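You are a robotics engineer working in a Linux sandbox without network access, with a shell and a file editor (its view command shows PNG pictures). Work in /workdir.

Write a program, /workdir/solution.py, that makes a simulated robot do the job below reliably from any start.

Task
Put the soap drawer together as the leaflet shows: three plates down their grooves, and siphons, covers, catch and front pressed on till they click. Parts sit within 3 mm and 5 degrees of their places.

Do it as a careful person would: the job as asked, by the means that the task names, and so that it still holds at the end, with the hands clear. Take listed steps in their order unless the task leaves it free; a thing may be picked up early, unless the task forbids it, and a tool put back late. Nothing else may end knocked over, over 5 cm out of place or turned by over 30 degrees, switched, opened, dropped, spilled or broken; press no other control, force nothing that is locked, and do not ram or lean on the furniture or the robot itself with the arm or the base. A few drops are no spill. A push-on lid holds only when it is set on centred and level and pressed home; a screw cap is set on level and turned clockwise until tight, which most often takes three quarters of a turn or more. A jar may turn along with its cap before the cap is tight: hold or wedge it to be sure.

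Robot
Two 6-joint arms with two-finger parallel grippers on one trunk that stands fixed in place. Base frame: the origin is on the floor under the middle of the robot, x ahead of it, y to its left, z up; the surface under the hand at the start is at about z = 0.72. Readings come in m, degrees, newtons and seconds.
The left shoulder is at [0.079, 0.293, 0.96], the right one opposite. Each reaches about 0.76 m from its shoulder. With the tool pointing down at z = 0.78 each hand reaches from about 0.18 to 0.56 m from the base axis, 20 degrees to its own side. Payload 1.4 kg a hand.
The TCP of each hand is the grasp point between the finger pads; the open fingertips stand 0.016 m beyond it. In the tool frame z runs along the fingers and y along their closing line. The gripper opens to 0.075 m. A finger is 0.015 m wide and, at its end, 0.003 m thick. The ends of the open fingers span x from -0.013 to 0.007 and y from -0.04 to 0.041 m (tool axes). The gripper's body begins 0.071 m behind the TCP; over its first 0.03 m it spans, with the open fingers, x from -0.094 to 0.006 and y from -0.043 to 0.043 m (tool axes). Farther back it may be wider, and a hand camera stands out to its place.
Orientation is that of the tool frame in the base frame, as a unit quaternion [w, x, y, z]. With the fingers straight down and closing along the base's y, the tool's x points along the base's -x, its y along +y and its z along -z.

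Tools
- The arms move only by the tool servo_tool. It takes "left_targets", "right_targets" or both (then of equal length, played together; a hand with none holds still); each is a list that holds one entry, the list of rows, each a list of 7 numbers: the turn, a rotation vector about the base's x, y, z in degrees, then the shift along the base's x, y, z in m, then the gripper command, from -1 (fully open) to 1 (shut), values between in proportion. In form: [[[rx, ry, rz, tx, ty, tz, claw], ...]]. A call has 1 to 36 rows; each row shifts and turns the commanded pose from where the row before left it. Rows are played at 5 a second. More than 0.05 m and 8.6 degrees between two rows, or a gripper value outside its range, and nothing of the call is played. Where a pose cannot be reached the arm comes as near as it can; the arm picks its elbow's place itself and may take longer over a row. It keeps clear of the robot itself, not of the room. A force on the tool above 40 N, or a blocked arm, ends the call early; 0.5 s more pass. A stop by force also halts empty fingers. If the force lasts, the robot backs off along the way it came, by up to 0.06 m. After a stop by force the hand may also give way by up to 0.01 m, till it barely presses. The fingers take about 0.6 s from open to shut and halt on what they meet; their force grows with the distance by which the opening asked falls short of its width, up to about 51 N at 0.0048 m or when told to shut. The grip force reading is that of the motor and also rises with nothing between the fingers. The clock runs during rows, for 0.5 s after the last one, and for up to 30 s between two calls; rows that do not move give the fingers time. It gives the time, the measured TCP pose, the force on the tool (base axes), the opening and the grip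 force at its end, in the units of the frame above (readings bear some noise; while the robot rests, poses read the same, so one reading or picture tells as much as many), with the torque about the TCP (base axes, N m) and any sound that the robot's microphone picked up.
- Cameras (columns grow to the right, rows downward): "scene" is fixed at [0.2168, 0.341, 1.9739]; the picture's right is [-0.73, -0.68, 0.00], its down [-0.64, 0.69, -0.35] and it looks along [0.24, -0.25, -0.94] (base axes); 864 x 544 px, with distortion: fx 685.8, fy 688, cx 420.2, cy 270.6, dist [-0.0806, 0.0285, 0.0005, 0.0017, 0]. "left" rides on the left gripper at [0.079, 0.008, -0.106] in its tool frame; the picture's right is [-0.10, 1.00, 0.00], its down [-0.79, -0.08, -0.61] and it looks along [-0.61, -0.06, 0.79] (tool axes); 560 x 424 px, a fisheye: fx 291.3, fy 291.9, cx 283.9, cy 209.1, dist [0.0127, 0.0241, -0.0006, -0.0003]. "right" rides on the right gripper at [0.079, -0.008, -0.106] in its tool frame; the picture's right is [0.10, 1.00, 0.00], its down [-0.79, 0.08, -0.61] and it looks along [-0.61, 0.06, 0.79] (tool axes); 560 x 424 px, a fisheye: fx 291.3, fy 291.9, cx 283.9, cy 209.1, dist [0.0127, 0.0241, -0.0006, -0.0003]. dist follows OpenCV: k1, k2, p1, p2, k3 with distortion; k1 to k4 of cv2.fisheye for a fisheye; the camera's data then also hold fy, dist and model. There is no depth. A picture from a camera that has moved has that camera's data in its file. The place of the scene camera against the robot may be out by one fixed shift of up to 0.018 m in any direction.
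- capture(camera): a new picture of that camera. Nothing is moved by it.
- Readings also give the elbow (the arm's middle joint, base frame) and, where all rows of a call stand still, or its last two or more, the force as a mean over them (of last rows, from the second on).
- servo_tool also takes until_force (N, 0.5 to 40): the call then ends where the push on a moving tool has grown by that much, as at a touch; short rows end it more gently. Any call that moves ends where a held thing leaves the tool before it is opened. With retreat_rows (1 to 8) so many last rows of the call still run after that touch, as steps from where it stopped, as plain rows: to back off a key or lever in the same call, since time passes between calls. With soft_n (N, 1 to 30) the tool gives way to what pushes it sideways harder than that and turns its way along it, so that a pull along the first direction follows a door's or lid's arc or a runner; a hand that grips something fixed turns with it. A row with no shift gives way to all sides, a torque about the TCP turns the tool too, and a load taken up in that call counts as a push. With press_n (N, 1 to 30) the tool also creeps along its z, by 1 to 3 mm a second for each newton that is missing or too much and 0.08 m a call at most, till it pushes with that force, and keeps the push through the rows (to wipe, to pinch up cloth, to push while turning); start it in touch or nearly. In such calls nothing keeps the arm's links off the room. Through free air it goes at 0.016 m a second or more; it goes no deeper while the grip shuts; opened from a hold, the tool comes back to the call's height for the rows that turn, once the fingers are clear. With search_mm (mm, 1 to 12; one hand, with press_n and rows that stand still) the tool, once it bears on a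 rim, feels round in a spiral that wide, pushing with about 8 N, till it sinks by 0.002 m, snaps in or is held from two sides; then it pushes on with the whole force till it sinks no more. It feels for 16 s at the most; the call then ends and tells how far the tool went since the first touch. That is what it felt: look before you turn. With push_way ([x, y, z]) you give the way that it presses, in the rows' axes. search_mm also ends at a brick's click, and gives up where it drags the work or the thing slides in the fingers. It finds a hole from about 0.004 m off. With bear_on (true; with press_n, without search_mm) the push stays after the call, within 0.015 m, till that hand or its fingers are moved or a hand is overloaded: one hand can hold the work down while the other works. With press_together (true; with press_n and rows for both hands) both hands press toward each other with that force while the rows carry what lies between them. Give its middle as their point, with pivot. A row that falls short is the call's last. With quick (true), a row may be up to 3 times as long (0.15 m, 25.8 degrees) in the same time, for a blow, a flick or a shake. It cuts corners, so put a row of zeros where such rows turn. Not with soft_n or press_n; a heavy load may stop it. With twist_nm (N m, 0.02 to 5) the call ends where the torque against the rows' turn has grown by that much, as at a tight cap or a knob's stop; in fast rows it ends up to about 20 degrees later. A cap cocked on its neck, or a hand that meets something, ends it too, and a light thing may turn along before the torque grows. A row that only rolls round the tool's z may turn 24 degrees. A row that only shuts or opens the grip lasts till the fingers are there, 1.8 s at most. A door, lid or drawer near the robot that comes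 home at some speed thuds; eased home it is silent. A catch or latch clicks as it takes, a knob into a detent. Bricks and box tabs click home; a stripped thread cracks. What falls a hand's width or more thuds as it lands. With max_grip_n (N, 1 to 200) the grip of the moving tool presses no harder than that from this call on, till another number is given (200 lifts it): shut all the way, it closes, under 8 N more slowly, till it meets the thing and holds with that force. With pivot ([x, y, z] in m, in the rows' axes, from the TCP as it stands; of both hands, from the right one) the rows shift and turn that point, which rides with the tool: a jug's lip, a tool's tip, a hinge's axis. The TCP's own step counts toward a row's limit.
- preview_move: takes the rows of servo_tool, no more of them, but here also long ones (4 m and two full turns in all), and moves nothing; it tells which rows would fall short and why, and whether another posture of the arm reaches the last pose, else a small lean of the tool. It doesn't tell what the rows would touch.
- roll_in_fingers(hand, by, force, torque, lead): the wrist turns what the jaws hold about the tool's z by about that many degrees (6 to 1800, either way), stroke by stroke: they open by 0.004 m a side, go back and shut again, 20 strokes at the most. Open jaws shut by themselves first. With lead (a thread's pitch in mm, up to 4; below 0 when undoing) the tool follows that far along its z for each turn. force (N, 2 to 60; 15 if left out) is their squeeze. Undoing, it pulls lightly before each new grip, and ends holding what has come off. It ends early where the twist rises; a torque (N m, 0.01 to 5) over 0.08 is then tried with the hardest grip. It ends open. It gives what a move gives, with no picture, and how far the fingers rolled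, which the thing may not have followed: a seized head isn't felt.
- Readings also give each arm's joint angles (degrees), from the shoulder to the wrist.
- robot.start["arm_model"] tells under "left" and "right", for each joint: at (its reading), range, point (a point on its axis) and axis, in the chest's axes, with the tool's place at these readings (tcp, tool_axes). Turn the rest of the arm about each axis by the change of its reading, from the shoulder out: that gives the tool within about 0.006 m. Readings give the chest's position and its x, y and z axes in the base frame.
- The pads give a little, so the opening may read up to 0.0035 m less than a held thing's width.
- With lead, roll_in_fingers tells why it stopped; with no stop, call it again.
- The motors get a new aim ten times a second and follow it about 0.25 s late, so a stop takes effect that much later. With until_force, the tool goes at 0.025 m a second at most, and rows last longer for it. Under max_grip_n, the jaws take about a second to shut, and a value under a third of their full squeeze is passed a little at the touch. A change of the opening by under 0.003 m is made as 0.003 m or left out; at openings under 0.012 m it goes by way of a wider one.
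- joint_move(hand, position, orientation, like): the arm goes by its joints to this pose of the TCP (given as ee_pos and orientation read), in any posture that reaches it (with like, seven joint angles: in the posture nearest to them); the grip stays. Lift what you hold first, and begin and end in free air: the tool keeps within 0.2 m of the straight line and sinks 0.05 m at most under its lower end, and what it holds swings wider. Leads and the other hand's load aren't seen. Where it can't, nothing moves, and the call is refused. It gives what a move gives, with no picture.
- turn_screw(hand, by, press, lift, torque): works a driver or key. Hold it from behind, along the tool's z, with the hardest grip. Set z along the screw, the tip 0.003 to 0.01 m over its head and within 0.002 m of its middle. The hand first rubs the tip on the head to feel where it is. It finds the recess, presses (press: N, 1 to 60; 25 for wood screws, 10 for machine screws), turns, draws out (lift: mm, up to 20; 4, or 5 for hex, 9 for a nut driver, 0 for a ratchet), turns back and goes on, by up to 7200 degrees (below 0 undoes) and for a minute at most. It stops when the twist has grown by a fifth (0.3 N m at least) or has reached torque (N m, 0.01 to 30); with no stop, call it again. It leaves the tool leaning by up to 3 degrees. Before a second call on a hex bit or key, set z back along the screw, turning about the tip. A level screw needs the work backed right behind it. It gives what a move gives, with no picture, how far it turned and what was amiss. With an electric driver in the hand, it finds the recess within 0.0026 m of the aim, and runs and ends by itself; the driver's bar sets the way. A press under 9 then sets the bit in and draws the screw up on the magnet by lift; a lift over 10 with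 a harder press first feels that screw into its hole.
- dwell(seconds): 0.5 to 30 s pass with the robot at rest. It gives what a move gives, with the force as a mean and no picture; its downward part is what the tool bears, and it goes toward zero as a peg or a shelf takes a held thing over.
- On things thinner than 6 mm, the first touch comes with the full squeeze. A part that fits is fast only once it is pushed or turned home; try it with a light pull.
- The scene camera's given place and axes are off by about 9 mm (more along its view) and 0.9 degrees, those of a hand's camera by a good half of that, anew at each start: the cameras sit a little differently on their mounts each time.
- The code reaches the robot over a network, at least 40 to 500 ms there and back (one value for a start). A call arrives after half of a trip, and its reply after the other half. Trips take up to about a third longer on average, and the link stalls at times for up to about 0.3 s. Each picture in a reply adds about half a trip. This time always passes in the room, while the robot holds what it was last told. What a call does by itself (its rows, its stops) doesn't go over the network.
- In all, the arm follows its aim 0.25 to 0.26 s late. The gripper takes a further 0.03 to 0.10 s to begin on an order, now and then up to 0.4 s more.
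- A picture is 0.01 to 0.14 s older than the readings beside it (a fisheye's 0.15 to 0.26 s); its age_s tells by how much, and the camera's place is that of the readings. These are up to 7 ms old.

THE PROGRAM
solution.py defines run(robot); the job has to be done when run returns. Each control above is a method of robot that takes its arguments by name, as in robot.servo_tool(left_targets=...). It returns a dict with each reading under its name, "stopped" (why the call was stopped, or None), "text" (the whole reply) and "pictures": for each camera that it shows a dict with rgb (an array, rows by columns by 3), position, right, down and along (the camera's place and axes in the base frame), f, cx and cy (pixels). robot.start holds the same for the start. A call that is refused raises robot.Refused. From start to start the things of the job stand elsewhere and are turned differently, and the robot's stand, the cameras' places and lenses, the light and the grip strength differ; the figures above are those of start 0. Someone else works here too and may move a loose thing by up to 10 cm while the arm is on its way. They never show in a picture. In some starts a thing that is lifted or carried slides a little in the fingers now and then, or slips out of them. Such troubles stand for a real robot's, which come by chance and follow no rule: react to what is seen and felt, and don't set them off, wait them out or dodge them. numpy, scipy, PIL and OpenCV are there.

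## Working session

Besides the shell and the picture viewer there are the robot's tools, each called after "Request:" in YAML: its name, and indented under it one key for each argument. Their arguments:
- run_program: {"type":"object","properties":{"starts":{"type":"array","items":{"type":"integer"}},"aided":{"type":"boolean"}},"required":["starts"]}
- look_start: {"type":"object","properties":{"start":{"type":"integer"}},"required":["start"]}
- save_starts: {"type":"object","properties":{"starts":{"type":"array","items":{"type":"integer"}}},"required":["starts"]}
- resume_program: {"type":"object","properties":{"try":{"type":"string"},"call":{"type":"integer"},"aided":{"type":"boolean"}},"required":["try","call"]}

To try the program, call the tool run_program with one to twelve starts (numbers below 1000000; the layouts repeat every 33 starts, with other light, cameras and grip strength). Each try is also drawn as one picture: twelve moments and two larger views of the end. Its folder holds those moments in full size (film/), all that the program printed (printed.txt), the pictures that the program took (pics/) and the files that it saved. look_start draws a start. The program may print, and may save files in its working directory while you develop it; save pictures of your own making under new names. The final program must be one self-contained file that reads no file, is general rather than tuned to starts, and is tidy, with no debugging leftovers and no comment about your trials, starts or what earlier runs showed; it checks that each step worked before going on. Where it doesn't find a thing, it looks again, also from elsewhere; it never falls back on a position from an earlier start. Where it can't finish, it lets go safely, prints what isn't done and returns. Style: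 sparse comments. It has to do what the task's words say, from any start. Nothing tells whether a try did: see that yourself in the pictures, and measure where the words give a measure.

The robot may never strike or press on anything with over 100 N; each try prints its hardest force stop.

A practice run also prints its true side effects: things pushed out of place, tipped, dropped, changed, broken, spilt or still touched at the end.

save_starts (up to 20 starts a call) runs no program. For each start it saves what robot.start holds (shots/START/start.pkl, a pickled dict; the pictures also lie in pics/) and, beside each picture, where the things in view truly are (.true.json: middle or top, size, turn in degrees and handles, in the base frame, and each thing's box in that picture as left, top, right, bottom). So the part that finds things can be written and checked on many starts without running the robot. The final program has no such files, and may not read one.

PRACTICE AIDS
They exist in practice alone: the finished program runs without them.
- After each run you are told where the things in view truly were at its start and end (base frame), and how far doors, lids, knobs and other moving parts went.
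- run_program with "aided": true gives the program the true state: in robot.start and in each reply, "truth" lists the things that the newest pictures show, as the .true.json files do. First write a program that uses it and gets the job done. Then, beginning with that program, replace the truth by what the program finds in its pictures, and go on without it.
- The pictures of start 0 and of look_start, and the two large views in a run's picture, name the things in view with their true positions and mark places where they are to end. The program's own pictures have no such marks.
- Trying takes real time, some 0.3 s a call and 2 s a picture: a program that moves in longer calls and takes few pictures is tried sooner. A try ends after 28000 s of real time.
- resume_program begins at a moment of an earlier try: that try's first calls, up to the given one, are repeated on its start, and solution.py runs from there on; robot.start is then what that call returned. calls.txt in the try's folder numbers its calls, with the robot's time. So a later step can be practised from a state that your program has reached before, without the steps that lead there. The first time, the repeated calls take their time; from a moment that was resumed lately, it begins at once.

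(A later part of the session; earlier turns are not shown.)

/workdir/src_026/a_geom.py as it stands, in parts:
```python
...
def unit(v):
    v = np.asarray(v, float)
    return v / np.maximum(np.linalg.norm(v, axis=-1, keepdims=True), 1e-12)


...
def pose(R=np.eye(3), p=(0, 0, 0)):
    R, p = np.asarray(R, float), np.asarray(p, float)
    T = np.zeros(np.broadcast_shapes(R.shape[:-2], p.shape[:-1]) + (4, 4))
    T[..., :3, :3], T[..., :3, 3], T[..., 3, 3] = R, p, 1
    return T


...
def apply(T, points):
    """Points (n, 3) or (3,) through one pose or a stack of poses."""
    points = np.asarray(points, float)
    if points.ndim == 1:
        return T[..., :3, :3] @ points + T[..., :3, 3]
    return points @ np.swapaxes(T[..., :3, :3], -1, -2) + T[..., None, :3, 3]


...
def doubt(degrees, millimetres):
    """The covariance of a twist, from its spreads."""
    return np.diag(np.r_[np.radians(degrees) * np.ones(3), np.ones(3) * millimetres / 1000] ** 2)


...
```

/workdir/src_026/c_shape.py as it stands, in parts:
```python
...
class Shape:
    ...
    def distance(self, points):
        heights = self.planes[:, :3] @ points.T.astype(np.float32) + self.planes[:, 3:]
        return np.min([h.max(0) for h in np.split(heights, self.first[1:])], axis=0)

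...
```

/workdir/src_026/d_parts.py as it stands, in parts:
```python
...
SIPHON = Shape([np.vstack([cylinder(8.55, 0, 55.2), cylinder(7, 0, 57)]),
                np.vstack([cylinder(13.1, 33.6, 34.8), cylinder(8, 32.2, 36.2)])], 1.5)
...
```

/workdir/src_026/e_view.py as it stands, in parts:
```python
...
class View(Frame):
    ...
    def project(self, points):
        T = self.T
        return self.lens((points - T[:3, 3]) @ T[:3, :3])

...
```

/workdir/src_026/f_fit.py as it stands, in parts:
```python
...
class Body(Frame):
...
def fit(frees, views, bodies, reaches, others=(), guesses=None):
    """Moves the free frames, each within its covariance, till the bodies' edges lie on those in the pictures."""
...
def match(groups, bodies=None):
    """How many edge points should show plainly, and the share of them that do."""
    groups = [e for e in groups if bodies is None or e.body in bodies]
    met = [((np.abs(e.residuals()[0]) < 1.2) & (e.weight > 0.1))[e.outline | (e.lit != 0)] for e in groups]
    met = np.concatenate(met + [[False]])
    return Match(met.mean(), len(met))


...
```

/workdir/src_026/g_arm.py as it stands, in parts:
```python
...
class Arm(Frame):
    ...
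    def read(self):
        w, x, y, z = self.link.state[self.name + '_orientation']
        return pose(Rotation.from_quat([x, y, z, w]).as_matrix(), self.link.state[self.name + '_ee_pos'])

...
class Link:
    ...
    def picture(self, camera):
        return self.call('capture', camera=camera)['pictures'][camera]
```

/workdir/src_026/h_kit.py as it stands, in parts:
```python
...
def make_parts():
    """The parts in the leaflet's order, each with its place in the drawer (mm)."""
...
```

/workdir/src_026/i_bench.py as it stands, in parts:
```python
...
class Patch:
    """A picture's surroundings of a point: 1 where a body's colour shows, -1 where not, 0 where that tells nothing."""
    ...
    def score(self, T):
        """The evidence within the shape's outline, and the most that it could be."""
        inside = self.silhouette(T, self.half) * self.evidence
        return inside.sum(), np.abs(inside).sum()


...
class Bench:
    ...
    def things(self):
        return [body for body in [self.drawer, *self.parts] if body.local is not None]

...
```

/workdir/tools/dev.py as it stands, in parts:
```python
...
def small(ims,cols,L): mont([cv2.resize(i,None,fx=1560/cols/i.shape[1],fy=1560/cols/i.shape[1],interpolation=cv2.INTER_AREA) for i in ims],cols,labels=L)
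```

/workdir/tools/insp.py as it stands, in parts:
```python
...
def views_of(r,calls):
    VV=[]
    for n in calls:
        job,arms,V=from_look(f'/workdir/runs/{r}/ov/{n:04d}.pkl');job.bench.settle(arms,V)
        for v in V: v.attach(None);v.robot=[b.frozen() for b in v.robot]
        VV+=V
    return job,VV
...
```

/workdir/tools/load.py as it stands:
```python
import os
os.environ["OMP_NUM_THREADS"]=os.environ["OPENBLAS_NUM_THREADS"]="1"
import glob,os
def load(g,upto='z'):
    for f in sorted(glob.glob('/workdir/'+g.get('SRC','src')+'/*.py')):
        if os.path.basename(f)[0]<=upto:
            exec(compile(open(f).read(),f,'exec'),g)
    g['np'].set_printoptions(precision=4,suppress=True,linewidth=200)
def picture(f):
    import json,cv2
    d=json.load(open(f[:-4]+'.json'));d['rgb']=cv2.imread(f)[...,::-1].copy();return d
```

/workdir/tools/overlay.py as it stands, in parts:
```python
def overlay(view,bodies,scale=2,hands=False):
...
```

```bash
cd /workdir && cat tools/dev.py tools/dry.py; cat src/g_arm.py
```

```text
import sys,json,glob,pickle,time; sys.path.insert(0,'/workdir/tools')
from load import *; load(globals()); from mont import *
exec(open('/workdir/tools/overlay.py').read())
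class Fake:
    class Refused(Exception): pass
    def __init__(s,start): s.start=start
def from_survey(d):
    D=pickle.load(open(d+'/survey.pkl','rb'));job=Job(Fake(D['start']));B=job.bench
    B.board.local=D['board'];B.drawer.local=D['drawer'];V=[];S=[*FINGERS,PALM,CAMERA,LIMB]
    for x in D['views']:
        v=View.__new__(View);v.__dict__.update(x);v.rgb=v.rgb.astype(np.float32)*np.float32([1.03,1,.98] if '008_' in d else 1);v.robot=[Body('r',S[i],None,T) for i,T in x['robot']];V.append(v)
    return job,V
def from_look(f):
    """job and the views as they were just before a look was matched"""
    D=pickle.load(open(f,'rb'));d=f.split('/ov/')[0]
    st=dict(D['state'],pictures={c:picture(f'{d}/pics/000_{c}.png') for c in ('left','right','scene')})
    job=Job(Fake(st));B=job.bench;B.board.local=D['board'];names={b.name:b for b in [B.drawer,*B.parts,*B.arms]}
    for a in job.arms: a.__dict__.update(D['arms'][a.name])
    for n,(l,c,p) in D['things'].items(): b=names[n];b.local,b.cov,b.parent=l,c,names.get(p)
    V=[]
    for n in D['looking']:
        fs=[x for x in glob.glob(f'{d}/pics/*_{n}.png')];a=names[n];want=np.array(D['state'].get('pos_'+n,[0,0,0]))
        num=lambda x:int(x.split('/')[-1].split('_')[0])
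        if 'pics' in D: pic=D['pics'][n];pic=dict(pic,rgb=cv2.imdecode(pic['rgb'],1))
        else: pic=picture(min(fs,key=lambda x:abs(num(x)-D['n'])))
        job.link.picture=lambda c:pic
        V.append(a.view())
    return job,[names[n] for n in D['looking']],V
def fmt(T): return f'{(T[:3,3]*1e3).round(1)} {np.degrees(log_rot(T[:3,:3])).round(1)}'
_Kind=Kind;_kinds={}
def Kind(shape,*a,**k):
    if id(shape) not in _kinds: _kinds[id(shape)]=_Kind(shape,*a,**k)
    return _kinds[id(shape)]
def shares(G,v): return ' '.join(f'{e.body.name.split()[-1][:4]}:{m.share:.2f}/{m.due}' for e in G if e.view is v for m in [match([e])] if m.due>15)
def small(ims,cols,L): mont([cv2.resize(i,None,fx=1560/cols/i.shape[1],fy=1560/cols/i.shape[1],interpolation=cv2.INTER_AREA) for i in ims],cols,labels=L)
"""dry run of the motion planning on a layout: perfect robot, no pictures"""
from dev import *
import traceback
class Dry(Fake):
    def __init__(s,start):
        s.start=start;s.st={k:v for k,v in start.items() if k.startswith(('left','right'))};s.want=0;s.rows=0;s.calls=0
    def reply(s): s.calls+=1;return dict(s.st,stopped=None,text='')
    def dwell(s,seconds): return s.reply()
    def servo_tool(s,**k):
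        for n in ('left','right'):
            for r in k.get(n+'_targets',[[]])[0]:
                assert np.linalg.norm(r[:3])<8.6 and np.linalg.norm(r[3:6])<.05,r
                w,x,y,z=s.st[n+'_orientation'];x,y,z,w=(Rotation.from_rotvec(np.radians(r[:3]))*Rotation.from_quat([x,y,z,w])).as_quat()
                s.st[n+'_orientation']=[w,x,y,z];s.st[n+'_ee_pos']=np.array(s.st[n+'_ee_pos'])+r[3:6];s.rows+=1
                o=(1-r[6])/2*WIDE
                if o>0: s.st[n+'_grip_width']=o;s.st[n+'_shut']=False
                elif not s.st.get(n+'_shut'): s.st[n+'_grip_width']=s.want;s.st[n+'_shut']=True
        return s.reply()
def layout(n,seed=0):
    rng=np.random.default_rng(n+100*seed)
    st=pickle.load(open(f'/workdir/shots/{n}/start.pkl','rb'));rb=Dry(st);job=Job(rb);B=job.bench
    T={(t['name'],tuple(t['centre'])):t for f in glob.glob(f'/workdir/shots/{n}/pics/*.true.json') for t in json.load(open(f))['things']}.values()
    c=[t for t in T if 'comb' in t['name']][0]['centre'];o=np.array([c[0]+.015,c[1]+.205,.728]);B.board.local=pose(p=o);B.drawer.local=pose(p=o+[-.045,0,0])
    nominal=[(-15,-205),(-72,-262),(-72,-150),(-10,140),(-10,202),(-103,223),(-103,135),(-110,292),(-133,-205)];T=list(T)
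    for p,(x,y) in zip(job.parts,nominal):
        p.local=pose(p=o+[x/1e3,y/1e3,0]);ts=[t for t in T if p.name.split()[-1] in t['name'] and p.colour in t['name']]
        if ts:
            t=ts[0];T.remove(t)
            if t['tilt']>20:
                Rs=[R for R in p.kind.rests if abs(np.degrees(np.arccos(R[2,2]))-t['tilt'])<8] or p.kind.rests[1:]
                R=Rs[rng.integers(len(Rs))];R=rot(EZ,rng.uniform(0,360) if p.shape is not FRONT else t['yaw']+90)@R
                m=np.array(t['centre']);m[2]=B.level(m)-((p.shape.corners-p.shape.middle)@R[2]).min();p.local=pose(R,m-R@p.shape.middle)
    def look(*arms,at=None):
        job.looks+=len(arms);vs=[]
        for a in arms: v=View(st['pictures'][a.name]);v.local=a.T@a.camera;vs.append(v)
        return vs,[]
    job.looks=0;job.drawer.astray=False;B.look=look;B.search=lambda p,*a:(1,p.T)
    g=job.grasp
    def grasp(arm,part,gr,*h): rb.want=gr.width;return g(arm,part,gr,*h)
    job.grasp=grasp
    def press(arm,part): part.clicked=True
    job.press=press
    return job,rb
def gtxt(s):
    T=s.place@s.grasp.pose
    return f"{s.arm.name[0]}{s.grasp.width*1e3:.0f}/{np.degrees(np.arccos(-T[2,2])):.0f}"
if __name__=='__main__':
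    for n in map(int,sys.argv[1:]):
        job,rb=layout(n%33,n//33);t=time.time();out=[]
        for name in ('pick','hand_over','insert'):
            def wrapped(part,step,f=getattr(job,name),name=name): out.append((part.name.split()[-1][:3]+':' if name=='pick' else '')+gtxt(step));f(part,step)
            setattr(job,name,wrapped)
        try:
            for a in job.arms: job.rest(a)
            home=job.drawer.T;job.tend_drawer()
            for p in job.parts: job.assemble(p)
            job.move_drawer([home])
            for a in job.arms: job.rest(a)
        except Trouble as e: out.append('TROUBLE '+str(e)+' '+'>'.join(f.name for f in traceback.extract_tb(e.__traceback__)[1:] if f.name!='wrapped'))
        print(n,' '.join(out),f'| {rb.rows} rows {rb.calls} calls {job.looks} pics {time.time()-t:.0f}s',flush=True)
def finger(side):
    sections = [box(back, 6.8, side * inner, side * outer, z, z) for z, back, inner, outer in (
        (16, -4, 0, 3), (-2, -23, 0, 6), (-16, -40, 1, 10), (-30, -58, 2, 16), (-44, -92, 3, 22), (-62, -94, 3, 25))]
    return Shape([np.vstack(pair) for pair in zip(sections, sections[1:])], 3)


def thinned(points):
    """Fewer points, the sparser the farther they are from the fingertips."""
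    kept = []
    for p in points[np.argsort(-points[:, 2], kind='stable')]:
        if not kept or np.linalg.norm(np.array(kept) - p, axis=1).min() > min(0.002 + 0.2 * (0.016 - p[2]), 0.018):
            kept.append(p)
    return np.array(kept)


FINGERS = finger(1), finger(-1)
PALM = Shape([box(-94, 7, -45, 45, -88, -58), cylinder(31, -230, -85, -44, sides=8), box(-98, -70, -18, 18, -115, -85),
              np.vstack([box(-15, -15, -8, 8, -125, -110), box(85, 85, -8, 8, -135, -120)])], 6)
CAMERA = Shape([box(-15, 15, -15, 15, -30, -2)], 15)
BERTH = Shape([box(-120, 33, -71, 71, -115, -45), cylinder(65, -260, -85, -44, sides=8), box(-15, 110, -35, 35, -160, -90)], 100)
STAND = [Shape([piece], 100)
         for piece in (box(-200, 182, -420, 420, 700, 872), *(cylinder(85, 800, 975, 60, y, 8) for y in (-300, 300)))]
LIMB = Shape([cylinder(42, -30, 290, sides=8)], 100)
FINGER_POINTS = thinned(np.vstack([FINGERS[0].corners, FINGERS[0].points]))
PALM_POINTS = thinned(np.vstack([PALM.corners, PALM.points]))
DOWN = np.diag([-1.0, 1, -1])
TIP, PADS = EZ * 0.016, EZ * 0.008
WIDE = 0.075
STIFFNESS = np.array([250, 240, 200, 16, 16, 20])


class Trouble(Exception):
    """A step didn't work; the job looks again and goes on from what it finds."""


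class Arm(Frame):
    """One arm, as its tool's true frame: a Kalman filter learns from pictures how that differs from the readings."""

    # Joint offsets (degrees), the twist of the base, sag of the three hinges (degrees a metre), a passing twist of the tool.
    SPREAD = np.r_[1.5, 2, 2.5, 4, 3, 4, 0.008, 0.008, 0.015, 0.025, 0.025, 0.012, [2.5] * 3, [0.007] * 3, [0.0018] * 3]

    def __init__(self, link, name):
        super().__init__()
        self.link, self.name = link, name
        self.side = 1 if name == 'left' else -1
        self.kin = Kinematics(link.state['arm_model'][name], np.array(link.state['chest position']))
        self.camera = inv(self.read) @ View(link.state['pictures'][name]).T
        self.home = pose(rot(EZ, 50 * self.side) @ DOWN, (0.22, 0.54 * self.side, 0.94))
        self.gain = np.ones(3)
        self.error, self.error_cov = np.zeros(21), np.diag(self.SPREAD ** 2)
        self.seen_at = self.kin.solve(self.read)[0]
        self.order, self.opening = self.read, WIDE
        self.touched, self.grip = False, None
        self.local = self.read

    @property
    def read(self):
        w, x, y, z = self.link.state[self.name + '_orientation']
        return pose(Rotation.from_quat([x, y, z, w]).as_matrix(), self.link.state[self.name + '_ee_pos'])

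    @property
    def width(self):
        return self.link.state[self.name + '_grip_width']

    @property
    def force(self):
        return np.array(self.link.state[self.name + '_contact_force'])

    @property
    def other(self):
        return next(arm for arm in self.link.arms if arm is not self)

    def _fade(self, q):
        return np.r_[np.ones(15), np.full(6, np.exp(-np.linalg.norm(q - self.seen_at) / 60))]

    def _model(self, read, errors):
        q, _, bends = self.kin.solve(read)
        out = np.linalg.norm((np.vstack([self.kin.point[0], bends]) - self.kin.point[0])[:, :2], axis=1)
        offsets = errors[:, :6].copy()
        offsets[:, 1:4] += errors[:, 12:15] * (out[3] - out[:3] - [0.4, 0.25, 0]) * [3, 3, 8]
        T = pose(exp_rot(errors[:, 6:9]), errors[:, 9:12]) @ self.kin.forward(q + offsets) @ inv(self.kin.forward(q)) @ read
        return pose(exp_rot(errors[:, 15:18]) @ T[:, :3, :3], T[:, :3, 3] + errors[:, 18:])

    def true(self, read):
        return self._model(read, (self.error * self._fade(self.kin.solve(read)[0]))[None])[0]

    @property
    def base(self):
        return nudged(np.eye(4), self.error[6:12])

    def aim(self, T):
        """The reading at which the tool truly is at T."""
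        read = T
        for _ in range(5):
            read = read @ inv(self.true(read)) @ T
        return read

    def solve(self, T):
        return self.kin.solve(inv(self.base) @ T, self.error[:6])

    def expect(self):
        """Sets the tool's pose and covariance as they are before a picture is matched."""
        q = self.kin.solve(self.read)[0]
        fade = self._fade(q)
        self.error = self.error * fade
        self.error_cov = self.error_cov * np.outer(fade, fade) + np.diag(self.SPREAD ** 2 * (1 - fade ** 2))
        self.error_cov[15:, 15:] += doubt(0.2, 1.2) + self.touched * doubt(1, 3)
        self.seen_at, self.touched = q, False
        tools = self._model(self.read, self.error + np.eye(22, 21) * self.SPREAD * 0.01)
        self.slope = np.array([twist_between(tools[-1], T) for T in tools[:-1]]).T / (self.SPREAD * 0.01)
        self.local, self.cov = tools[-1], self.slope @ self.error_cov @ self.slope.T

    def learn(self):
        before = self.slope @ self.error_cov @ self.slope.T
        gain = self.error_cov @ self.slope.T @ np.linalg.inv(before)
        for _ in range(3):
            self.error = self.error + gain @ twist_between(self.true(self.read), self.local)
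        self.error_cov = self.error_cov - gain @ (before - self.cov) @ gain.T

    def hand(self, frame, width):
        fingers = [Body('finger', f, None, pose(p=EY * s * width / 2), frame) for f, s in zip(FINGERS, (1, -1))]
        return fingers + [Body('palm', PALM, None, np.eye(4), frame), Body('camera', CAMERA, None, self.camera, frame)]

    def limbs(self, T):
        joints = [self.kin.point[1], *self.solve(T)[2][:2]]
        return [Body('limb', LIMB, None, pose(facing(b - a), a)) for a, b in zip(joints, joints[1:])]

    def bodies(self):
        return self.hand(self, self.width) + self.limbs(self.T)

    def points(self, width):
        """Points on the hand in the tool's frame, for one opening or several, and the room that each should be given."""
        one = FINGER_POINTS + np.multiply.outer(width, EY / 2)[..., None, :]
        rest = np.vstack([PALM_POINTS, apply(self.camera, CAMERA.points), apply(self.camera, CAMERA.corners)])
        room = 0.0012 + 0.05 * np.linalg.norm(np.vstack([FINGER_POINTS, FINGER_POINTS, rest]) - TIP, axis=1)
        return np.concatenate([one, one * [1, -1, 1], np.broadcast_to(rest, one.shape[:-2] + rest.shape)], -2), room

    def forearm(self, T):
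        bends = self.solve(T)[2]
        s = np.linspace(0, 1, 6)[:, None]
        return np.concatenate([bends[..., :1, :] * (1 - s) + bends[..., 1:2, :] * s, bends[..., 2:, :]], -2)

    def play(self, orders):
        """Leads the commanded pose through these poses, one a row, and tells whether it got there."""
        orders = np.concatenate([self.order[None], orders])
        turns = np.degrees(log_rot(orders[1:, :3, :3] @ np.swapaxes(orders[:-1, :3, :3], 1, 2)))
        rows = np.c_[turns, np.diff(orders[:, :3, 3], axis=0), np.full(len(turns), 1 - 2 * self.opening / WIDE)]
        self.order = orders[-1]
        for some in np.array_split(rows, (len(rows) + 35) // 36):
            reply = self.link.call('servo_tool', **{self.name + '_targets': [some.tolist()]})
            if reply['stopped'] or 'out of reach' in reply['text']:
                self.order = self.read
                return False
        return True

    def steer(self, order, step=0.01):
        distance, angle = gap(self.order, order)
        rows = int(max(distance / step, angle / 4)) + 1
        return self.play(blend(self.order, order, np.arange(1, rows + 1) / rows))

    def nudge(self, T, share=1.0, step=0.004):
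        """Moves the command by what the tool lacks of T, which also takes up sag and friction."""
        return self.steer(nudged(self.order, share * twist_between(self.read, self.aim(T))), step)

    def push(self, order, force):
        """Winds up the soft joints so that the tool, which rests on something at this command, pushes by that much more."""
        q = self.kin.solve(order)[0]
        tools = self.kin.forward(q + 0.01 * np.eye(7, 6))
        torques = (tools[:6, :3, 3] - tools[6, :3, 3]) @ force / np.radians(0.01)
        self.touched = True
        return self.steer(self.kin.forward(q + np.degrees(torques / STIFFNESS)) @ inv(tools[6]) @ order, 0.004)

    def lower(self, depth):
        """Sinks by this much at most, till the load rests."""
        for _ in range(round(depth / 0.004)):
            height = self.read[2, 3]
            self.steer(shifted(self.order, -EZ * 0.004))
            if height - self.read[2, 3] < 0.002:
                break

    def route(self, waypoints):
        """Commanded poses, a row apart, as the joints turn evenly from waypoint to waypoint."""
        stops = [self.kin.solve(read)[0] for read in [self.order] + [self.aim(T) for T in waypoints]]
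        stops = np.clip(stops, *self.kin.range.T)
        q = np.vstack([np.linspace(a, b, 40) for a, b in zip(stops, stops[1:])])
        dense = self.kin.forward(q)
        distance, angle = gap(dense[1:], dense[:-1])
        effort = np.r_[0, np.cumsum(np.maximum(distance / 0.025, angle / 5) + 1e-6)]
        s = np.linspace(0, 1, int(effort[-1]) + 3)[1:]
        return self.kin.forward(np.stack([np.interp(s * s * (3 - 2 * s) * effort[-1], effort, column) for column in q.T], 1))

    def set_opening(self, opening):
        if opening != self.opening:
            self.opening = opening
            self.play(np.array([self.order] * 2))

    def view(self):
        view = View(self.link.picture(self.name), self.gain)
        view.local, view.parent = self.camera, self
        view.robot = self.bodies() + self.other.bodies()
        return view

    def calibrate(self):
        """Finds the camera's true place on the hand from the fingertips, seen against the bare table."""
        tips, seen = [], []
        for opening in (0.025, WIDE):
            self.set_opening(opening)
            self.link.call('dwell', seconds=0.5)
            view = self.view()
            view.parent = None
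            pair = np.array([TIP + [0.0065, s * (self.width / 2 + 0.0017), 0] for s in (-1, 1)])
            left, top = (view.project(pair).min(0) - 40).astype(int)
            right, bottom = (view.project(pair).max(0) + 40).astype(int)
            grey = view.rgb[top:bottom, left:right].mean(2)
            labels = cv2.connectedComponents(np.uint8(grey < 0.6 * np.median(grey)))[1]
            blobs = [np.argwhere(labels == k)[:, ::-1] for k in set(labels[-1]) - {0}]
            blobs = [b for b in blobs if len(b) > 30]
            if len(blobs) != 2:
                return False
            seen += sorted((left + b[b[:, 1] <= b[0, 1] + 1, 0].mean(), top + b[0, 1] - 0.3) for b in blobs)
            tips += list(pair)
        best = least_squares(lambda shift: (view.project(np.array(tips) - shift / 1000) - seen).ravel(), np.zeros(3))
        if np.abs(best.fun).max() > 1.5:
            return False
        self.camera = shifted(self.camera, best.x / 1000)
        return True


class Link:
    """The robot, and the readings that it gave last."""

    def __init__(self, robot, on_click):
        self.robot, self.state, self.on_click = robot, dict(robot.start), on_click
        self.arms = [Arm(self, 'left'), Arm(self, 'right')]

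    def call(self, tool, **arguments):
        try:
            reply = getattr(self.robot, tool)(**arguments)
        except self.robot.Refused as refusal:
            raise Trouble(f'{tool} was refused: {refusal}') from None
        self.state.update(reply)
        for arm in self.arms:
            arm.local = arm.true(arm.read)
        if any(line.startswith('heard') and ('snap' in line or 'click' in line) for line in reply['text'].splitlines()):
            self.on_click()
        return reply

    def picture(self, camera):
        return self.call('capture', camera=camera)['pictures'][camera]
```

```bash
cd /workdir/tools && cat overlay.py | head -30; ls ../shots/10267/pics; python3 - <<'E'
import re
s=open('dev.py').read()
s=s.replace("""st=dict(D['state'],pictures={c:picture(f'{d}/pics/000_{c}.png') for c in ('left','right','scene')})""",
"""n0=d.rsplit('start',1)[1];own=os.path.exists(f'{d}/pics/000_left.png');base=d if own else f'/workdir/shots/{n0}' if os.path.exists(f'/workdir/shots/{n0}') else '/workdir/shots/0'
    st=dict(D['state'],pictures={c:picture(sorted(glob.glob(f'{base}/pics/*{c}.png'))[0]) for c in ('left','right')})""")
s=s.replace("import sys,json","import os,sys,json")
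open('dev.py','w').write(s)
E
OMP_NUM_THREADS=1 python3 insp.py 026_start10267:628,631:catch 026_start10267:598,601:catch
```

```text
def overlay(view,bodies,scale=2,hands=False):
    im=cv2.resize((255*np.clip(view.rgb[...,::-1]/255,0,1)**.7).astype(np.uint8),None,fx=scale,fy=scale,interpolation=cv2.INTER_CUBIC)
    for b in list(bodies)+(view.robot if hands else []):
        e=Edges(view,b,list(bodies)+view.robot,most=3000)
        if not len(e.index): continue
        if b.colour: e.search(2);r=e.residuals()[0];p=apply(b.T,b.shape.points[e.index]);W=e.weight
        else: p=apply(b.T,b.shape.points[e.index]);r=W=np.zeros(len(p))
        for uv,w,m in zip(view.project(p),W,r):
            cv2.circle(im,tuple(((uv+.5)*scale*16-8).astype(int)),8,(0,255,255) if not b.colour else (0,255,0) if w>.12 and abs(m)<1.2 else (255,0,255),-1,cv2.LINE_AA,4)
    return im
000_left.json
000_left.png
000_left.true.json
000_right.json
000_right.png
000_right.true.json
000_scene.json
000_scene.png
000_scene.true.json
0 [357.9 113.5 728.1] [ 0.15  0.99 -0.03] [-0.    0.03  1.  ] share 0.54/293 [1345. 1510.] sunk -49.2
1 [357.3 113.7 727.9] [ 0.22  0.98 -0.01] [-0.01  0.02  1.  ] share 0.53/293 [1339. 1514.] sunk -48.8
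2 [358.  114.  728.6] [-0.15 -0.99  0.05] [ 0.   -0.05 -1.  ] share 0.44/349 [1333. 1544.] sunk -49.1
3 [356.2 113.9 729.4] [-0.18 -0.98  0.01] [-0.98  0.18  0.03] share 0.38/332 [1240. 1366.] sunk -52.8
4 [359.5 116.3 729.6] [ 0.37  0.93 -0.04] [ 0.93 -0.37  0.01] share 0.36/323 [1257. 1398.] sunk -50.3
5 [358.7 113.3 729.4] [-0.24 -0.97  0.01] [ 0.97 -0.24  0.04] share 0.36/332 [1236. 1368.] sunk -48.9
6 [356.2 116.2 730.2] [ 0.    1.   -0.01] [-1.    0.    0.01] share 0.36/323 [1261. 1368.] sunk -55.2
7 [358.8 116.  731.6] [ 0.04 -0.08  1.  ] [ 0.98 -0.18 -0.05] share 0.36/293 [1237. 1321.] sunk -51.5
8 [357.6 116.7 731.7] [-0.07 -0.03  1.  ] [-0.98  0.19 -0.06] share 0.35/293 [1215. 1317.] sunk -51.2
026_start10267:628,631:catch (3173, '[355.6  98.1 728.5] [-76.7 -66.3 -75.2]')
0 [450.1 301.8 736.3] [-0.92  0.39  0.01] [ 0.01 -0.02  1.  ] share 0.90/293 [1412. 1508.] sunk -0.4
1 [450.1 301.8 736.3] [-0.92  0.39  0.01] [ 0.01 -0.02  1.  ] share 0.90/293 [1412. 1508.] sunk -0.4
2 [450.4 301.8 736. ] [ 0.92 -0.39 -0.02] [-0.01  0.02 -1.  ] share 0.64/349 [1351. 1523.] sunk -0.4
3 [452.6 301.3 734.7] [ 0.94 -0.32 -0.11] [0.33 0.94 0.06] share 0.34/332 [1282. 1370.] sunk 4.8
4 [449.9 302.6 735.2] [-0.95  0.3   0.08] [ 0.3   0.95 -0.01] share 0.42/323 [1251. 1329.] sunk 3.6
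5 [449.9 301.9 734.7] [-0.92  0.38  0.03] [-0.38 -0.91 -0.17] share 0.39/338 [1241. 1349.] sunk 4.3
6 [452.  301.3 735.7] [ 0.95 -0.3  -0.07] [-0.3  -0.95 -0.02] share 0.39/332 [1230. 1339.] sunk 2.8
7 [450.5 301.7 736.1] [ 0.92 -0.4   0.  ] [-0.   -0.01  1.  ] share 0.53/331 [1175. 1313.] sunk -0.5
8 [450.  301.9 736. ] [-0.92  0.4  -0.02] [ 0.02  0.01 -1.  ] share 0.56/349 [1179. 1313.] sunk -0.4
026_start10267:598,601:catch (5123, '[464.5 295.7 736. ] [-17.2 -88.  -18.9]')
```

View /workdir/tmp/a.png

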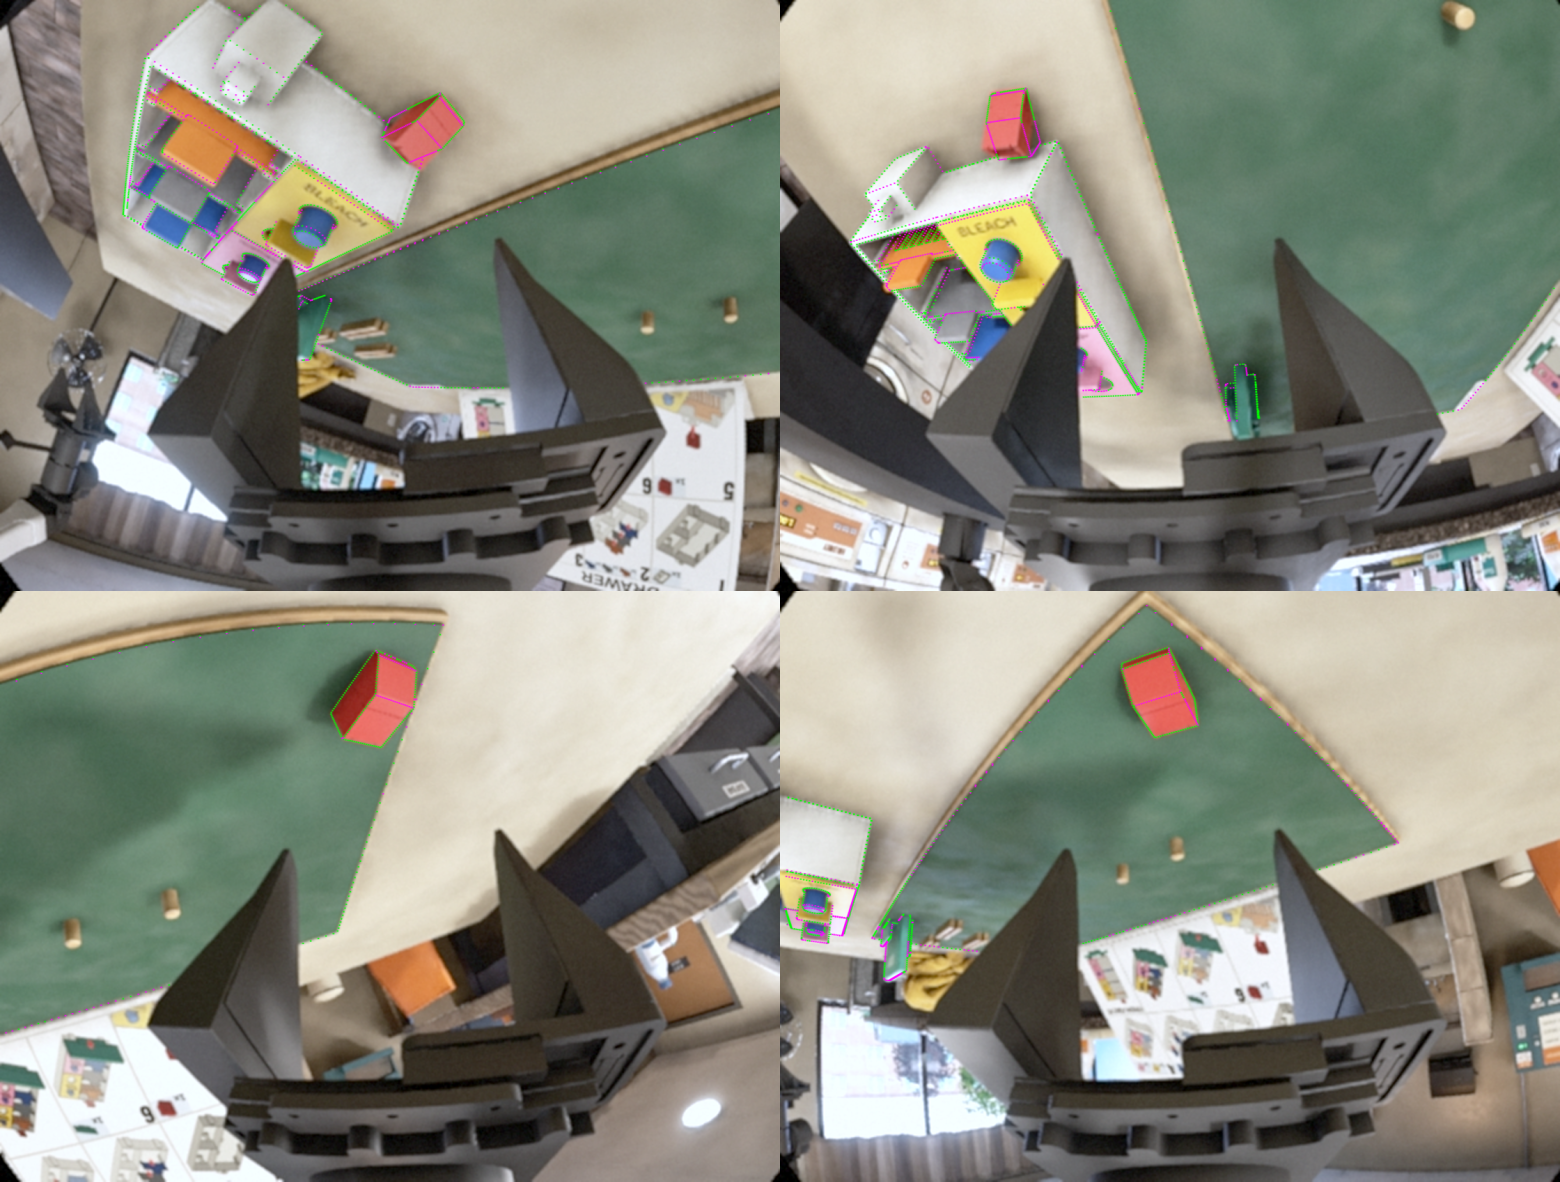

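```bash
cd /workdir/tools && cat > t1.py <<'E'
from insp import *
job,V=views_of('026_start10267',[628,631]);B=job.bench;p=B.parts[7]
others=[o for o in B.things()+B.fixtures if o is not p]
patches=[Patch(v,p,p.middle,B.things()+B.fixtures) for v in V]
res=[]
for R in Rotation.create_group('O').as_matrix():
    T=p.T@pose(R,p.shape.middle-R@p.shape.middle)
    t=Body(p.name,p.shape,p.colour,T);t.cov=doubt([5,5,10],6)
    share,due=match(fit([t],V,[t],np.geomspace(6,2,5),others))
    sc=np.sum([q.score(t.T) for q in patches],0)
    res.append((share,due,sc,t.T))
res.sort(key=lambda r:-r[0])
for s,d,sc,T in res[:8]: print(f'{s:.2f}/{d}',sc.round(),(apply(T,p.shape.middle)*1e3).round(1),T[:3,2].round(2),T[:3,0].round(2))
ims=[]
for s,d,sc,T in [res[0],res[1]]:
    p.local=T
    for v in V:
        im=overlay(v,[p],scale=8);c=((v.project(p.middle)+.5)*8).astype(int);ims.append(im[max(0,c[1]-300):c[1]+300,c[0]-300:c[0]+300])
for v in V:
    im=overlay(v,[],scale=8);c=((v.project(p.middle)+.5)*8).astype(int);ims.append(im[max(0,c[1]-300):c[1]+300,c[0]-300:c[0]+300])
ims=[ims[i] for i in (0,2,4,1,3,5)]
small(ims,3,None)
E
OMP_NUM_THREADS=1 python3 t1.py
```

```text
0.90/279 [1503. 1562.] [357.7 114.7 729.6] [ 0.12  0.58 -0.81] [-0.16 -0.79 -0.59]
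0.52/293 [1342. 1511.] [357.6 113.5 728. ] [ 0.19  0.98 -0.02] [-0.    0.02  1.  ]
0.51/349 [1356. 1574.] [357.7 115.1 729.4] [-0.21 -0.96  0.17] [-0.03 -0.17 -0.99]
0.43/285 [1279. 1482.] [357.1 115.7 729.8] [ 0.03 -0.18  0.98] [0.14 0.98 0.17]
0.39/323 [1230. 1356.] [357.5 114.6 726.5] [ 0.16  0.97 -0.16] [-0.99  0.15 -0.07]
0.37/330 [1267. 1476.] [358.  115.7 728.8] [ 0.05  0.97 -0.24] [ 0.01 -0.24 -0.97]
0.36/317 [1202. 1260.] [355.9 112.9 725.6] [-0.07  0.04 -1.  ] [-0.98  0.2   0.08]
0.36/293 [1233. 1311.] [359.1 115.9 731.4] [ 0.06 -0.08  1.  ] [ 0.98 -0.18 -0.07]
```

View /workdir/tmp/a.png

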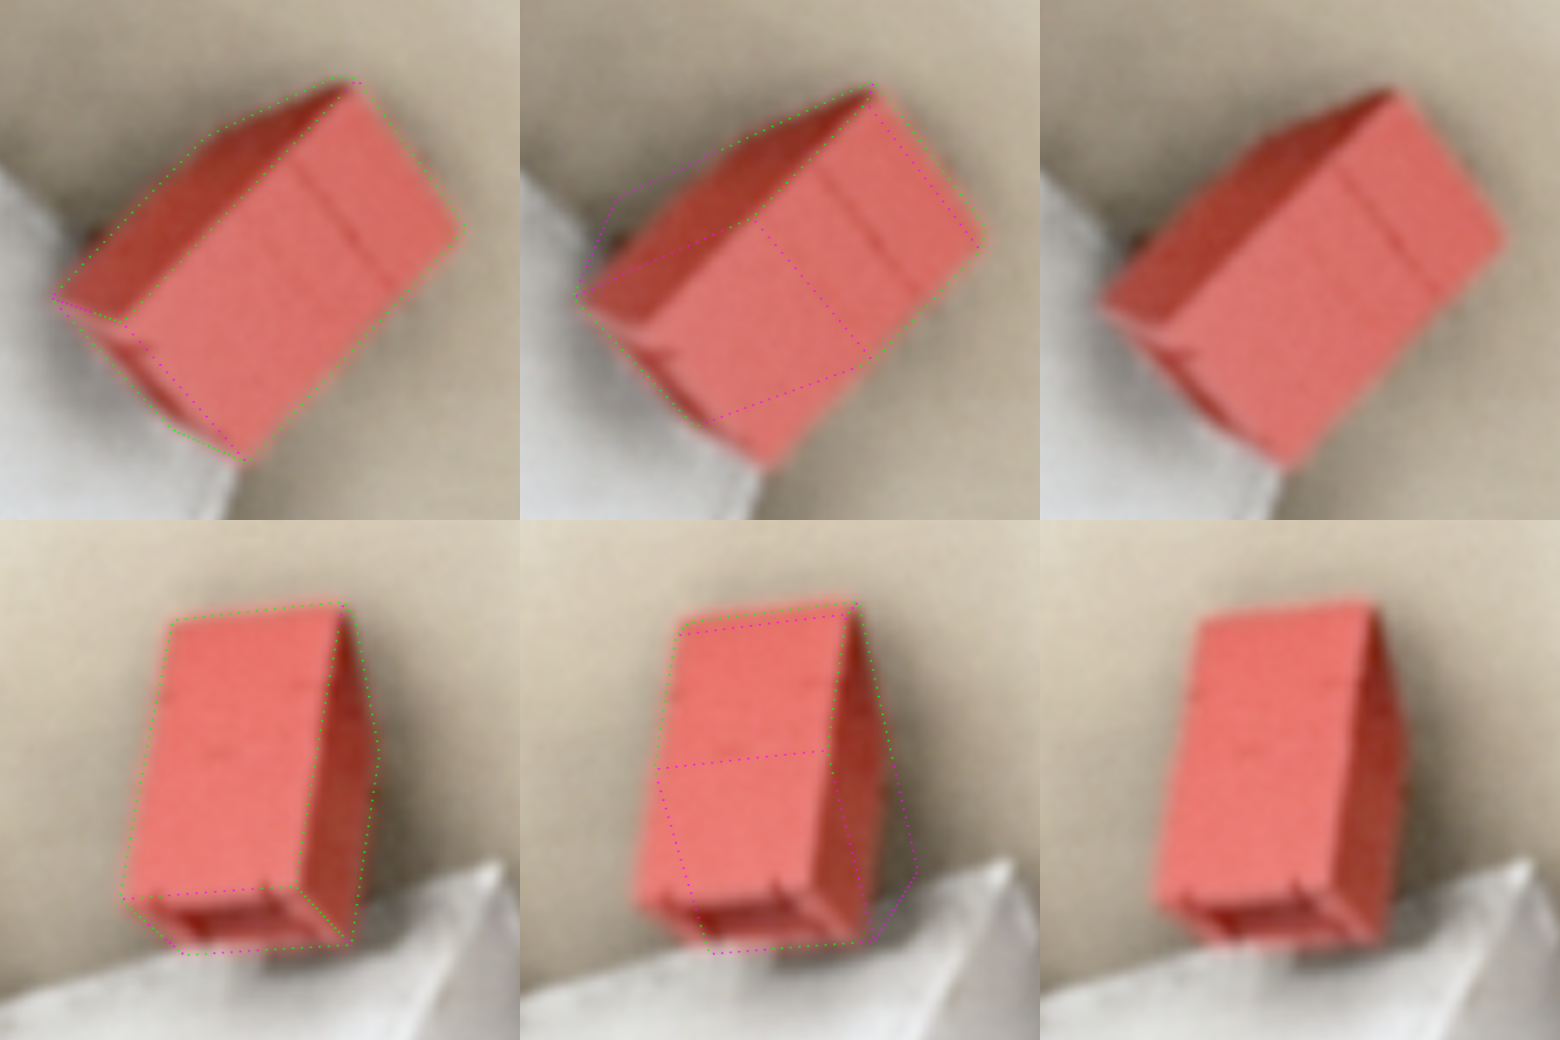

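```bash
cd /workdir/tools && cat > t2.py <<'E'
from dev import *
from scipy.spatial import ConvexHull as CH
import matplotlib
E
cat > t2.py <<'E'
from dev import *
from scipy.spatial import ConvexHull as CH, Delaunay
rng=np.random.default_rng(0)
for p in make_parts():
    S=p.shape;pts=rng.uniform(S.low,S.high,(200000,3));com=pts[S.distance(pts)<0].mean(0)
    # roll down from random directions to local minima of the height of the centre of mass
    H=CH(S.corners);eq=np.unique(H.equations.round(5),axis=0);C=S.corners[H.vertices]-com
    out=[]
    d=unit(rng.normal(size=(3000,3)));step=.2
    h=lambda d:(d@C.T).max(-1)
    for it in range(400):
        e=unit(d+rng.normal(size=d.shape)*max(.003,.06*(1-it/300)));b=h(e)<h(d);d[b]=e[b]
    cl=[]
    for v in d:
        if S is SIPHON: v=np.array([np.hypot(v[0],v[1]),0,v[2]])
        for c in cl:
            if c[0]@v>np.cos(np.radians(6)): c[1]+=1;break
        else: cl.append([v,1])
    print(p.name,'com',(com*1e3).round(1))
    for v,n in sorted(cl,key=lambda c:-c[1]):
        if n<8: continue
        known=min(np.degrees(np.arccos(np.clip(-R[2]@v,-1,1))) if S is not SIPHON else abs(np.degrees(np.arccos(-R[2,2]))-np.degrees(np.arccos(v[2]))) for R in p.kind.rests)
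        print('   down',v.round(2),f'{n/30:.1f}% height {h(v)*1e3:.1f} nearest rest {known:.0f} deg')
E
OMP_NUM_THREADS=1 python3 t2.py
```

```text
orange lint comb com [-0.  -0.1 33.3]
   down [-1.   -0.   -0.02] 49.1% height 2.2 nearest rest 0 deg
   down [ 1.    0.   -0.02] 48.7% height 2.2 nearest rest 0 deg
   down [-0.  0. -1.] 0.5% height 33.3 nearest rest 89 deg
grey divider com [-0.   0.1 28.8]
   down [-1.    0.   -0.02] 49.7% height 2.1 nearest rest 0 deg
   down [ 1.   -0.   -0.02] 47.2% height 2.1 nearest rest 0 deg
   down [ 0. -0. -1.] 0.7% height 28.8 nearest rest 89 deg
blue liquid gate com [ 0.   0.  30.9]
   down [-1.    0.   -0.02] 50.1% height 2.2 nearest rest 0 deg
   down [ 1.    0.   -0.02] 46.8% height 2.2 nearest rest 0 deg
   down [ 0. -0. -1.] 0.6% height 30.9 nearest rest 89 deg
back siphon com [ 0.   0.  28.8]
   down [ 0.99  0.   -0.13] 96.4% height 12.3 nearest rest 0 deg
   down [ 0.  0. -1.] 1.8% height 28.8 nearest rest 0 deg
   down [0. 0. 1.] 1.8% height 28.2 nearest rest 78 deg
front siphon com [ 0.  -0.  28.7]
   down [ 0.99  0.   -0.13] 96.3% height 12.3 nearest rest 0 deg
   down [0. 0. 1.] 1.9% height 28.3 nearest rest 78 deg
   down [ 0.  0. -1.] 1.9% height 28.7 nearest rest 0 deg
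yellow cover com [-0.3 -0.1  7.8]
   down [ 0.  0. -1.] 42.5% height 7.8 nearest rest 0 deg
   down [ 0.33 -0.    0.94] 19.5% height 16.5 nearest rest 1 deg
   down [-0.35  0.    0.94] 12.0% height 17.1 nearest rest 1 deg
   down [ 0.   -0.73  0.69] 8.6% height 20.8 nearest rest 1 deg
   down [0.   0.73 0.69] 7.4% height 21.0 nearest rest 1 deg
   down [ 0. -0.  1.] 1.5% height 17.2 nearest rest 20 deg
   down [-0.  1.  0.] 0.8% height 27.6 nearest rest 42 deg
   down [ 0.14 -0.    0.99] 0.7% height 17.1 nearest rest 12 deg
   down [ 0.   -0.24 -0.97] 0.6% height 13.4 nearest rest 14 deg
   down [ 0.   -0.5  -0.86] 0.6% height 18.8 nearest rest 30 deg
   down [-0.   -1.    0.03] 0.5% height 27.4 nearest rest 40 deg
   down [-0.    0.46 -0.89] 0.5% height 18.1 nearest rest 28 deg
   down [ 0.    0.3  -0.96] 0.5% height 14.6 nearest rest 17 deg
   down [-0.   -0.7  -0.71] 0.4% height 22.3 nearest rest 45 deg
   down [ 0.    0.77 -0.64] 0.4% height 23.6 nearest rest 50 deg
   down [-0.    0.67 -0.74] 0.4% height 21.9 nearest rest 42 deg
   down [-0.   -0.99  0.16] 0.3% height 27.2 nearest rest 33 deg
   down [ 0.    0.11 -0.99] 0.3% height 10.5 nearest rest 6 deg
pink cover com [0.  0.  7.8]
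   down [ 0.  0. -1.] 43.0% height 7.8 nearest rest 0 deg
   down [ 0.33 -0.    0.94] 21.0% height 16.3 nearest rest 1 deg
   down [-0.35 -0.    0.94] 10.3% height 17.2 nearest rest 1 deg
   down [0.   0.73 0.68] 8.6% height 20.8 nearest rest 1 deg
   down [ 0.   -0.73  0.68] 7.8% height 20.9 nearest rest 1 deg
   down [-0.  1. -0.] 0.9% height 27.5 nearest rest 42 deg
   down [ 0.   -1.   -0.03] 0.9% height 27.6 nearest rest 44 deg
   down [0.05 0.   1.  ] 0.8% height 17.2 nearest rest 17 deg
   down [ 0.    0.26 -0.96] 0.8% height 13.9 nearest rest 15 deg
   down [ 0.   -0.21 -0.98] 0.6% height 12.7 nearest rest 12 deg
   down [-0.   -0.45 -0.89] 0.5% height 17.7 nearest rest 26 deg
   down [-0.    0.83 -0.56] 0.4% height 24.4 nearest rest 56 deg
   down [-0.    0.55 -0.83] 0.4% height 19.8 nearest rest 34 deg
   down [-0.   -0.66 -0.75] 0.3% height 21.7 nearest rest 41 deg
   down [-0.   -0.78 -0.63] 0.3% height 23.6 nearest rest 51 deg
   down [ 0.23 -0.    0.97] 0.3% height 16.8 nearest rest 7 deg
   down [0.   0.92 0.39] 0.3% height 25.8 nearest rest 19 deg
   down [ 0.    0.37 -0.93] 0.3% height 16.3 nearest rest 22 deg
red catch com [-0.5 -0.  14. ]
   down [-1. -0.  0.] 25.1% height 7.0 nearest rest 0 deg
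   down [ 1. -0.  0.] 24.1% height 7.9 nearest rest 0 deg
   down [-0.  1.  0.] 17.7% height 9.5 nearest rest 0 deg
   down [ 0. -1. -0.] 16.4% height 9.4 nearest rest 0 deg
   down [-0. -0. -1.] 8.1% height 14.0 nearest rest 0 deg
   down [ 0.65 -0.    0.76] 6.9% height 11.0 nearest rest 50 deg
teal front com [-0.6  0.  30.9]
   down [-0.96 -0.    0.26] 41.1% height 13.5 nearest rest 0 deg
   down [1. 0. 0.] 39.6% height 12.6 nearest rest 0 deg
   down [ 0.  0. -1.] 9.5% height 30.9 nearest rest 0 deg
   down [-0.03  0.    1.  ] 1.5% height 37.2 nearest rest 73 deg
   down [ 0.99 -0.    0.14] 0.9% height 14.6 nearest rest 8 deg
   down [0.4  0.   0.92] 0.5% height 35.7 nearest rest 67 deg
   down [ 0.96 -0.    0.27] 0.5% height 16.2 nearest rest 16 deg
   down [0.88 0.   0.47] 0.5% height 21.6 nearest rest 28 deg
   down [-0.91  0.    0.42] 0.4% height 18.8 nearest rest 10 deg
   down [-0.31 -0.    0.95] 0.4% height 36.1 nearest rest 57 deg
   down [-1.   -0.    0.04] 0.4% height 15.8 nearest rest 2 deg
   down [ 0.67 -0.    0.74] 0.4% height 30.6 nearest rest 48 deg
   down [-0.62 -0.    0.78] 0.3% height 31.0 nearest rest 37 deg
   down [0.83 0.   0.56] 0.3% height 24.8 nearest rest 34 deg
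   down [ 0.99  0.   -0.15] 0.3% height 17.2 nearest rest 8 deg
   down [ 0.25 -0.    0.97] 0.3% height 37.0 nearest rest 76 deg
   down [ 0.87  0.   -0.5 ] 0.3% height 26.3 nearest rest 30 deg
```

```bash
cd /workdir && python3 - <<'E'
import glob,re,collections
C=collections.Counter();T=collections.Counter()
for f in sorted(glob.glob('runs/01[579]_*/log.txt')+glob.glob('runs/026_*/log.txt')):
    n=0;name=None
    for l in open(f):
        if '> insert' in l: name=l.split('insert')[1].strip();n=0
        elif 'sink False' in l: n+=1
        elif 'sink True' in l:
            C[n]+=1
            if n>=2: print(f.split('/')[1],name,n)
        elif 'TROUBLE' in l:
            T[re.sub(r'(left|right) ','',l.split('TROUBLE')[1].strip())]+=1
        if 'left the tool' in l: print('   SLIP',f.split('/')[1],l[:30])
print(C);[print(v,k) for k,v in T.most_common()]
E
cat tools/inspall.py
```

```text
015_start15 back siphon 2
015_start37 teal front 2
   SLIP 015_start7 [49|116] servo_tool ['stopped 
   SLIP 017_start50 [305|734] servo_tool ['stopped
   SLIP 019_start88 [60|162] servo_tool ['stopped 
   SLIP 026_start10267 [72|180] servo_tool ['stopped 
   SLIP 026_start10267 [616|1746] servo_tool ['stoppe
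   SLIP 026_start217 [644|1669] servo_tool ['stoppe
Counter({0: 351, 1: 6, 2: 2})
7 the hand has no hold on the red catch
6 the arm was stopped on its way
6 the red catch does not go in
2 the drawer is not where it should be
1 the front siphon has moved
1 the grey divider has its place
1 the hand has no clear way to the teal front
1 the drawer has slipped out
1 the back siphon does not click
1 the red catch has moved
1 the hand has no hold on the back siphon
"""inspall.py runglob..: re-run the search of every inspection; best candidates by share"""
from insp import *
import re
def cases(globs):
    for g in globs:
      for f in sorted(glob.glob(f'/workdir/runs/{g}/log.txt')):
        cur=None
        for l in open(f):
            m=re.search(r'] > (\w+) ?(.*)',l)
            if m and m[1]!='rest': cur=m[2] if m[1]=='inspect' else None;c=[]
            m=re.search(r'^\[(\d+)\S* look',l)
            if m and cur:
                c.append(int(m[1]))
                if len(c)==2: yield f.split('/')[-2],c,cur;cur=None
if __name__=='__main__':
  G=Bench.search.__globals__;_m=G['match'];C=[]
  def m(groups):
    r=_m(groups);f=sys._getframe(1).f_locals
    if 'trial' in f:
        t=f['trial'];C.append((r.share,*np.sum([q.score(t.T) for q in f['patches']],0),t.T,f['k']))
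    return r
  G['match']=m
  for r,calls,w in cases(sys.argv[1:]):
    try: job,V=views_of(r,calls)
    except Trouble: continue
    B=job.bench;p=[t for t in B.things() if w in t.name][0];C.clear()
    guesses=[T for T in (p.T,job.seat(p),*B.rack_places(p)) if gap(T,p.T)[0]<.02]
    f=B.search(p,p.kind.rests,p.middle,V,guesses)
    C.sort(key=lambda c:-c[0]);ax=slice(2,3) if p.shape is SIPHON else slice(0,3)
    same=lambda A,B_:(A*B_)[:3,ax].sum(0).min()>.9
    rival=next((c for c in C if not same(c[3],C[0][3])),(0,0,1))
    print(r[1:].replace('_start',':'),calls[0],calls[1],w[:9],'best %.2f %4.0f/%4.0f k%d'%(*C[0][:3],C[0][4]),'rival %.2f %4.0f/%4.0f'%rival[:3],'NONE' if not f else '' if same(f[1],C[0][3]) else 'OTHER',flush=True)
```

```bash
cd /workdir/tools && (OMP_NUM_THREADS=1 timeout 560 python3 inspall.py '026_*' > ../tmp/i1.txt 2>&1 & OMP_NUM_THREADS=1 timeout 560 python3 inspall.py '019_*' > ../tmp/i2.txt 2>&1; wait); cat ../tmp/i1.txt ../tmp/i2.txt | sort -k6 -t' ' | awk '{for(i=1;i<=NF;i++) if($i=="best") print $(i+1), $0}' | sort -n | head -40; wc -l ../tmp/i?.txt; grep -l "no hold on the red" ../runs/*/log.txt
```

```text
  14 ../tmp/i1.txt
  14 ../tmp/i2.txt
  28 total
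../runs/015_start11/log.txt
../runs/015_start22/log.txt
```

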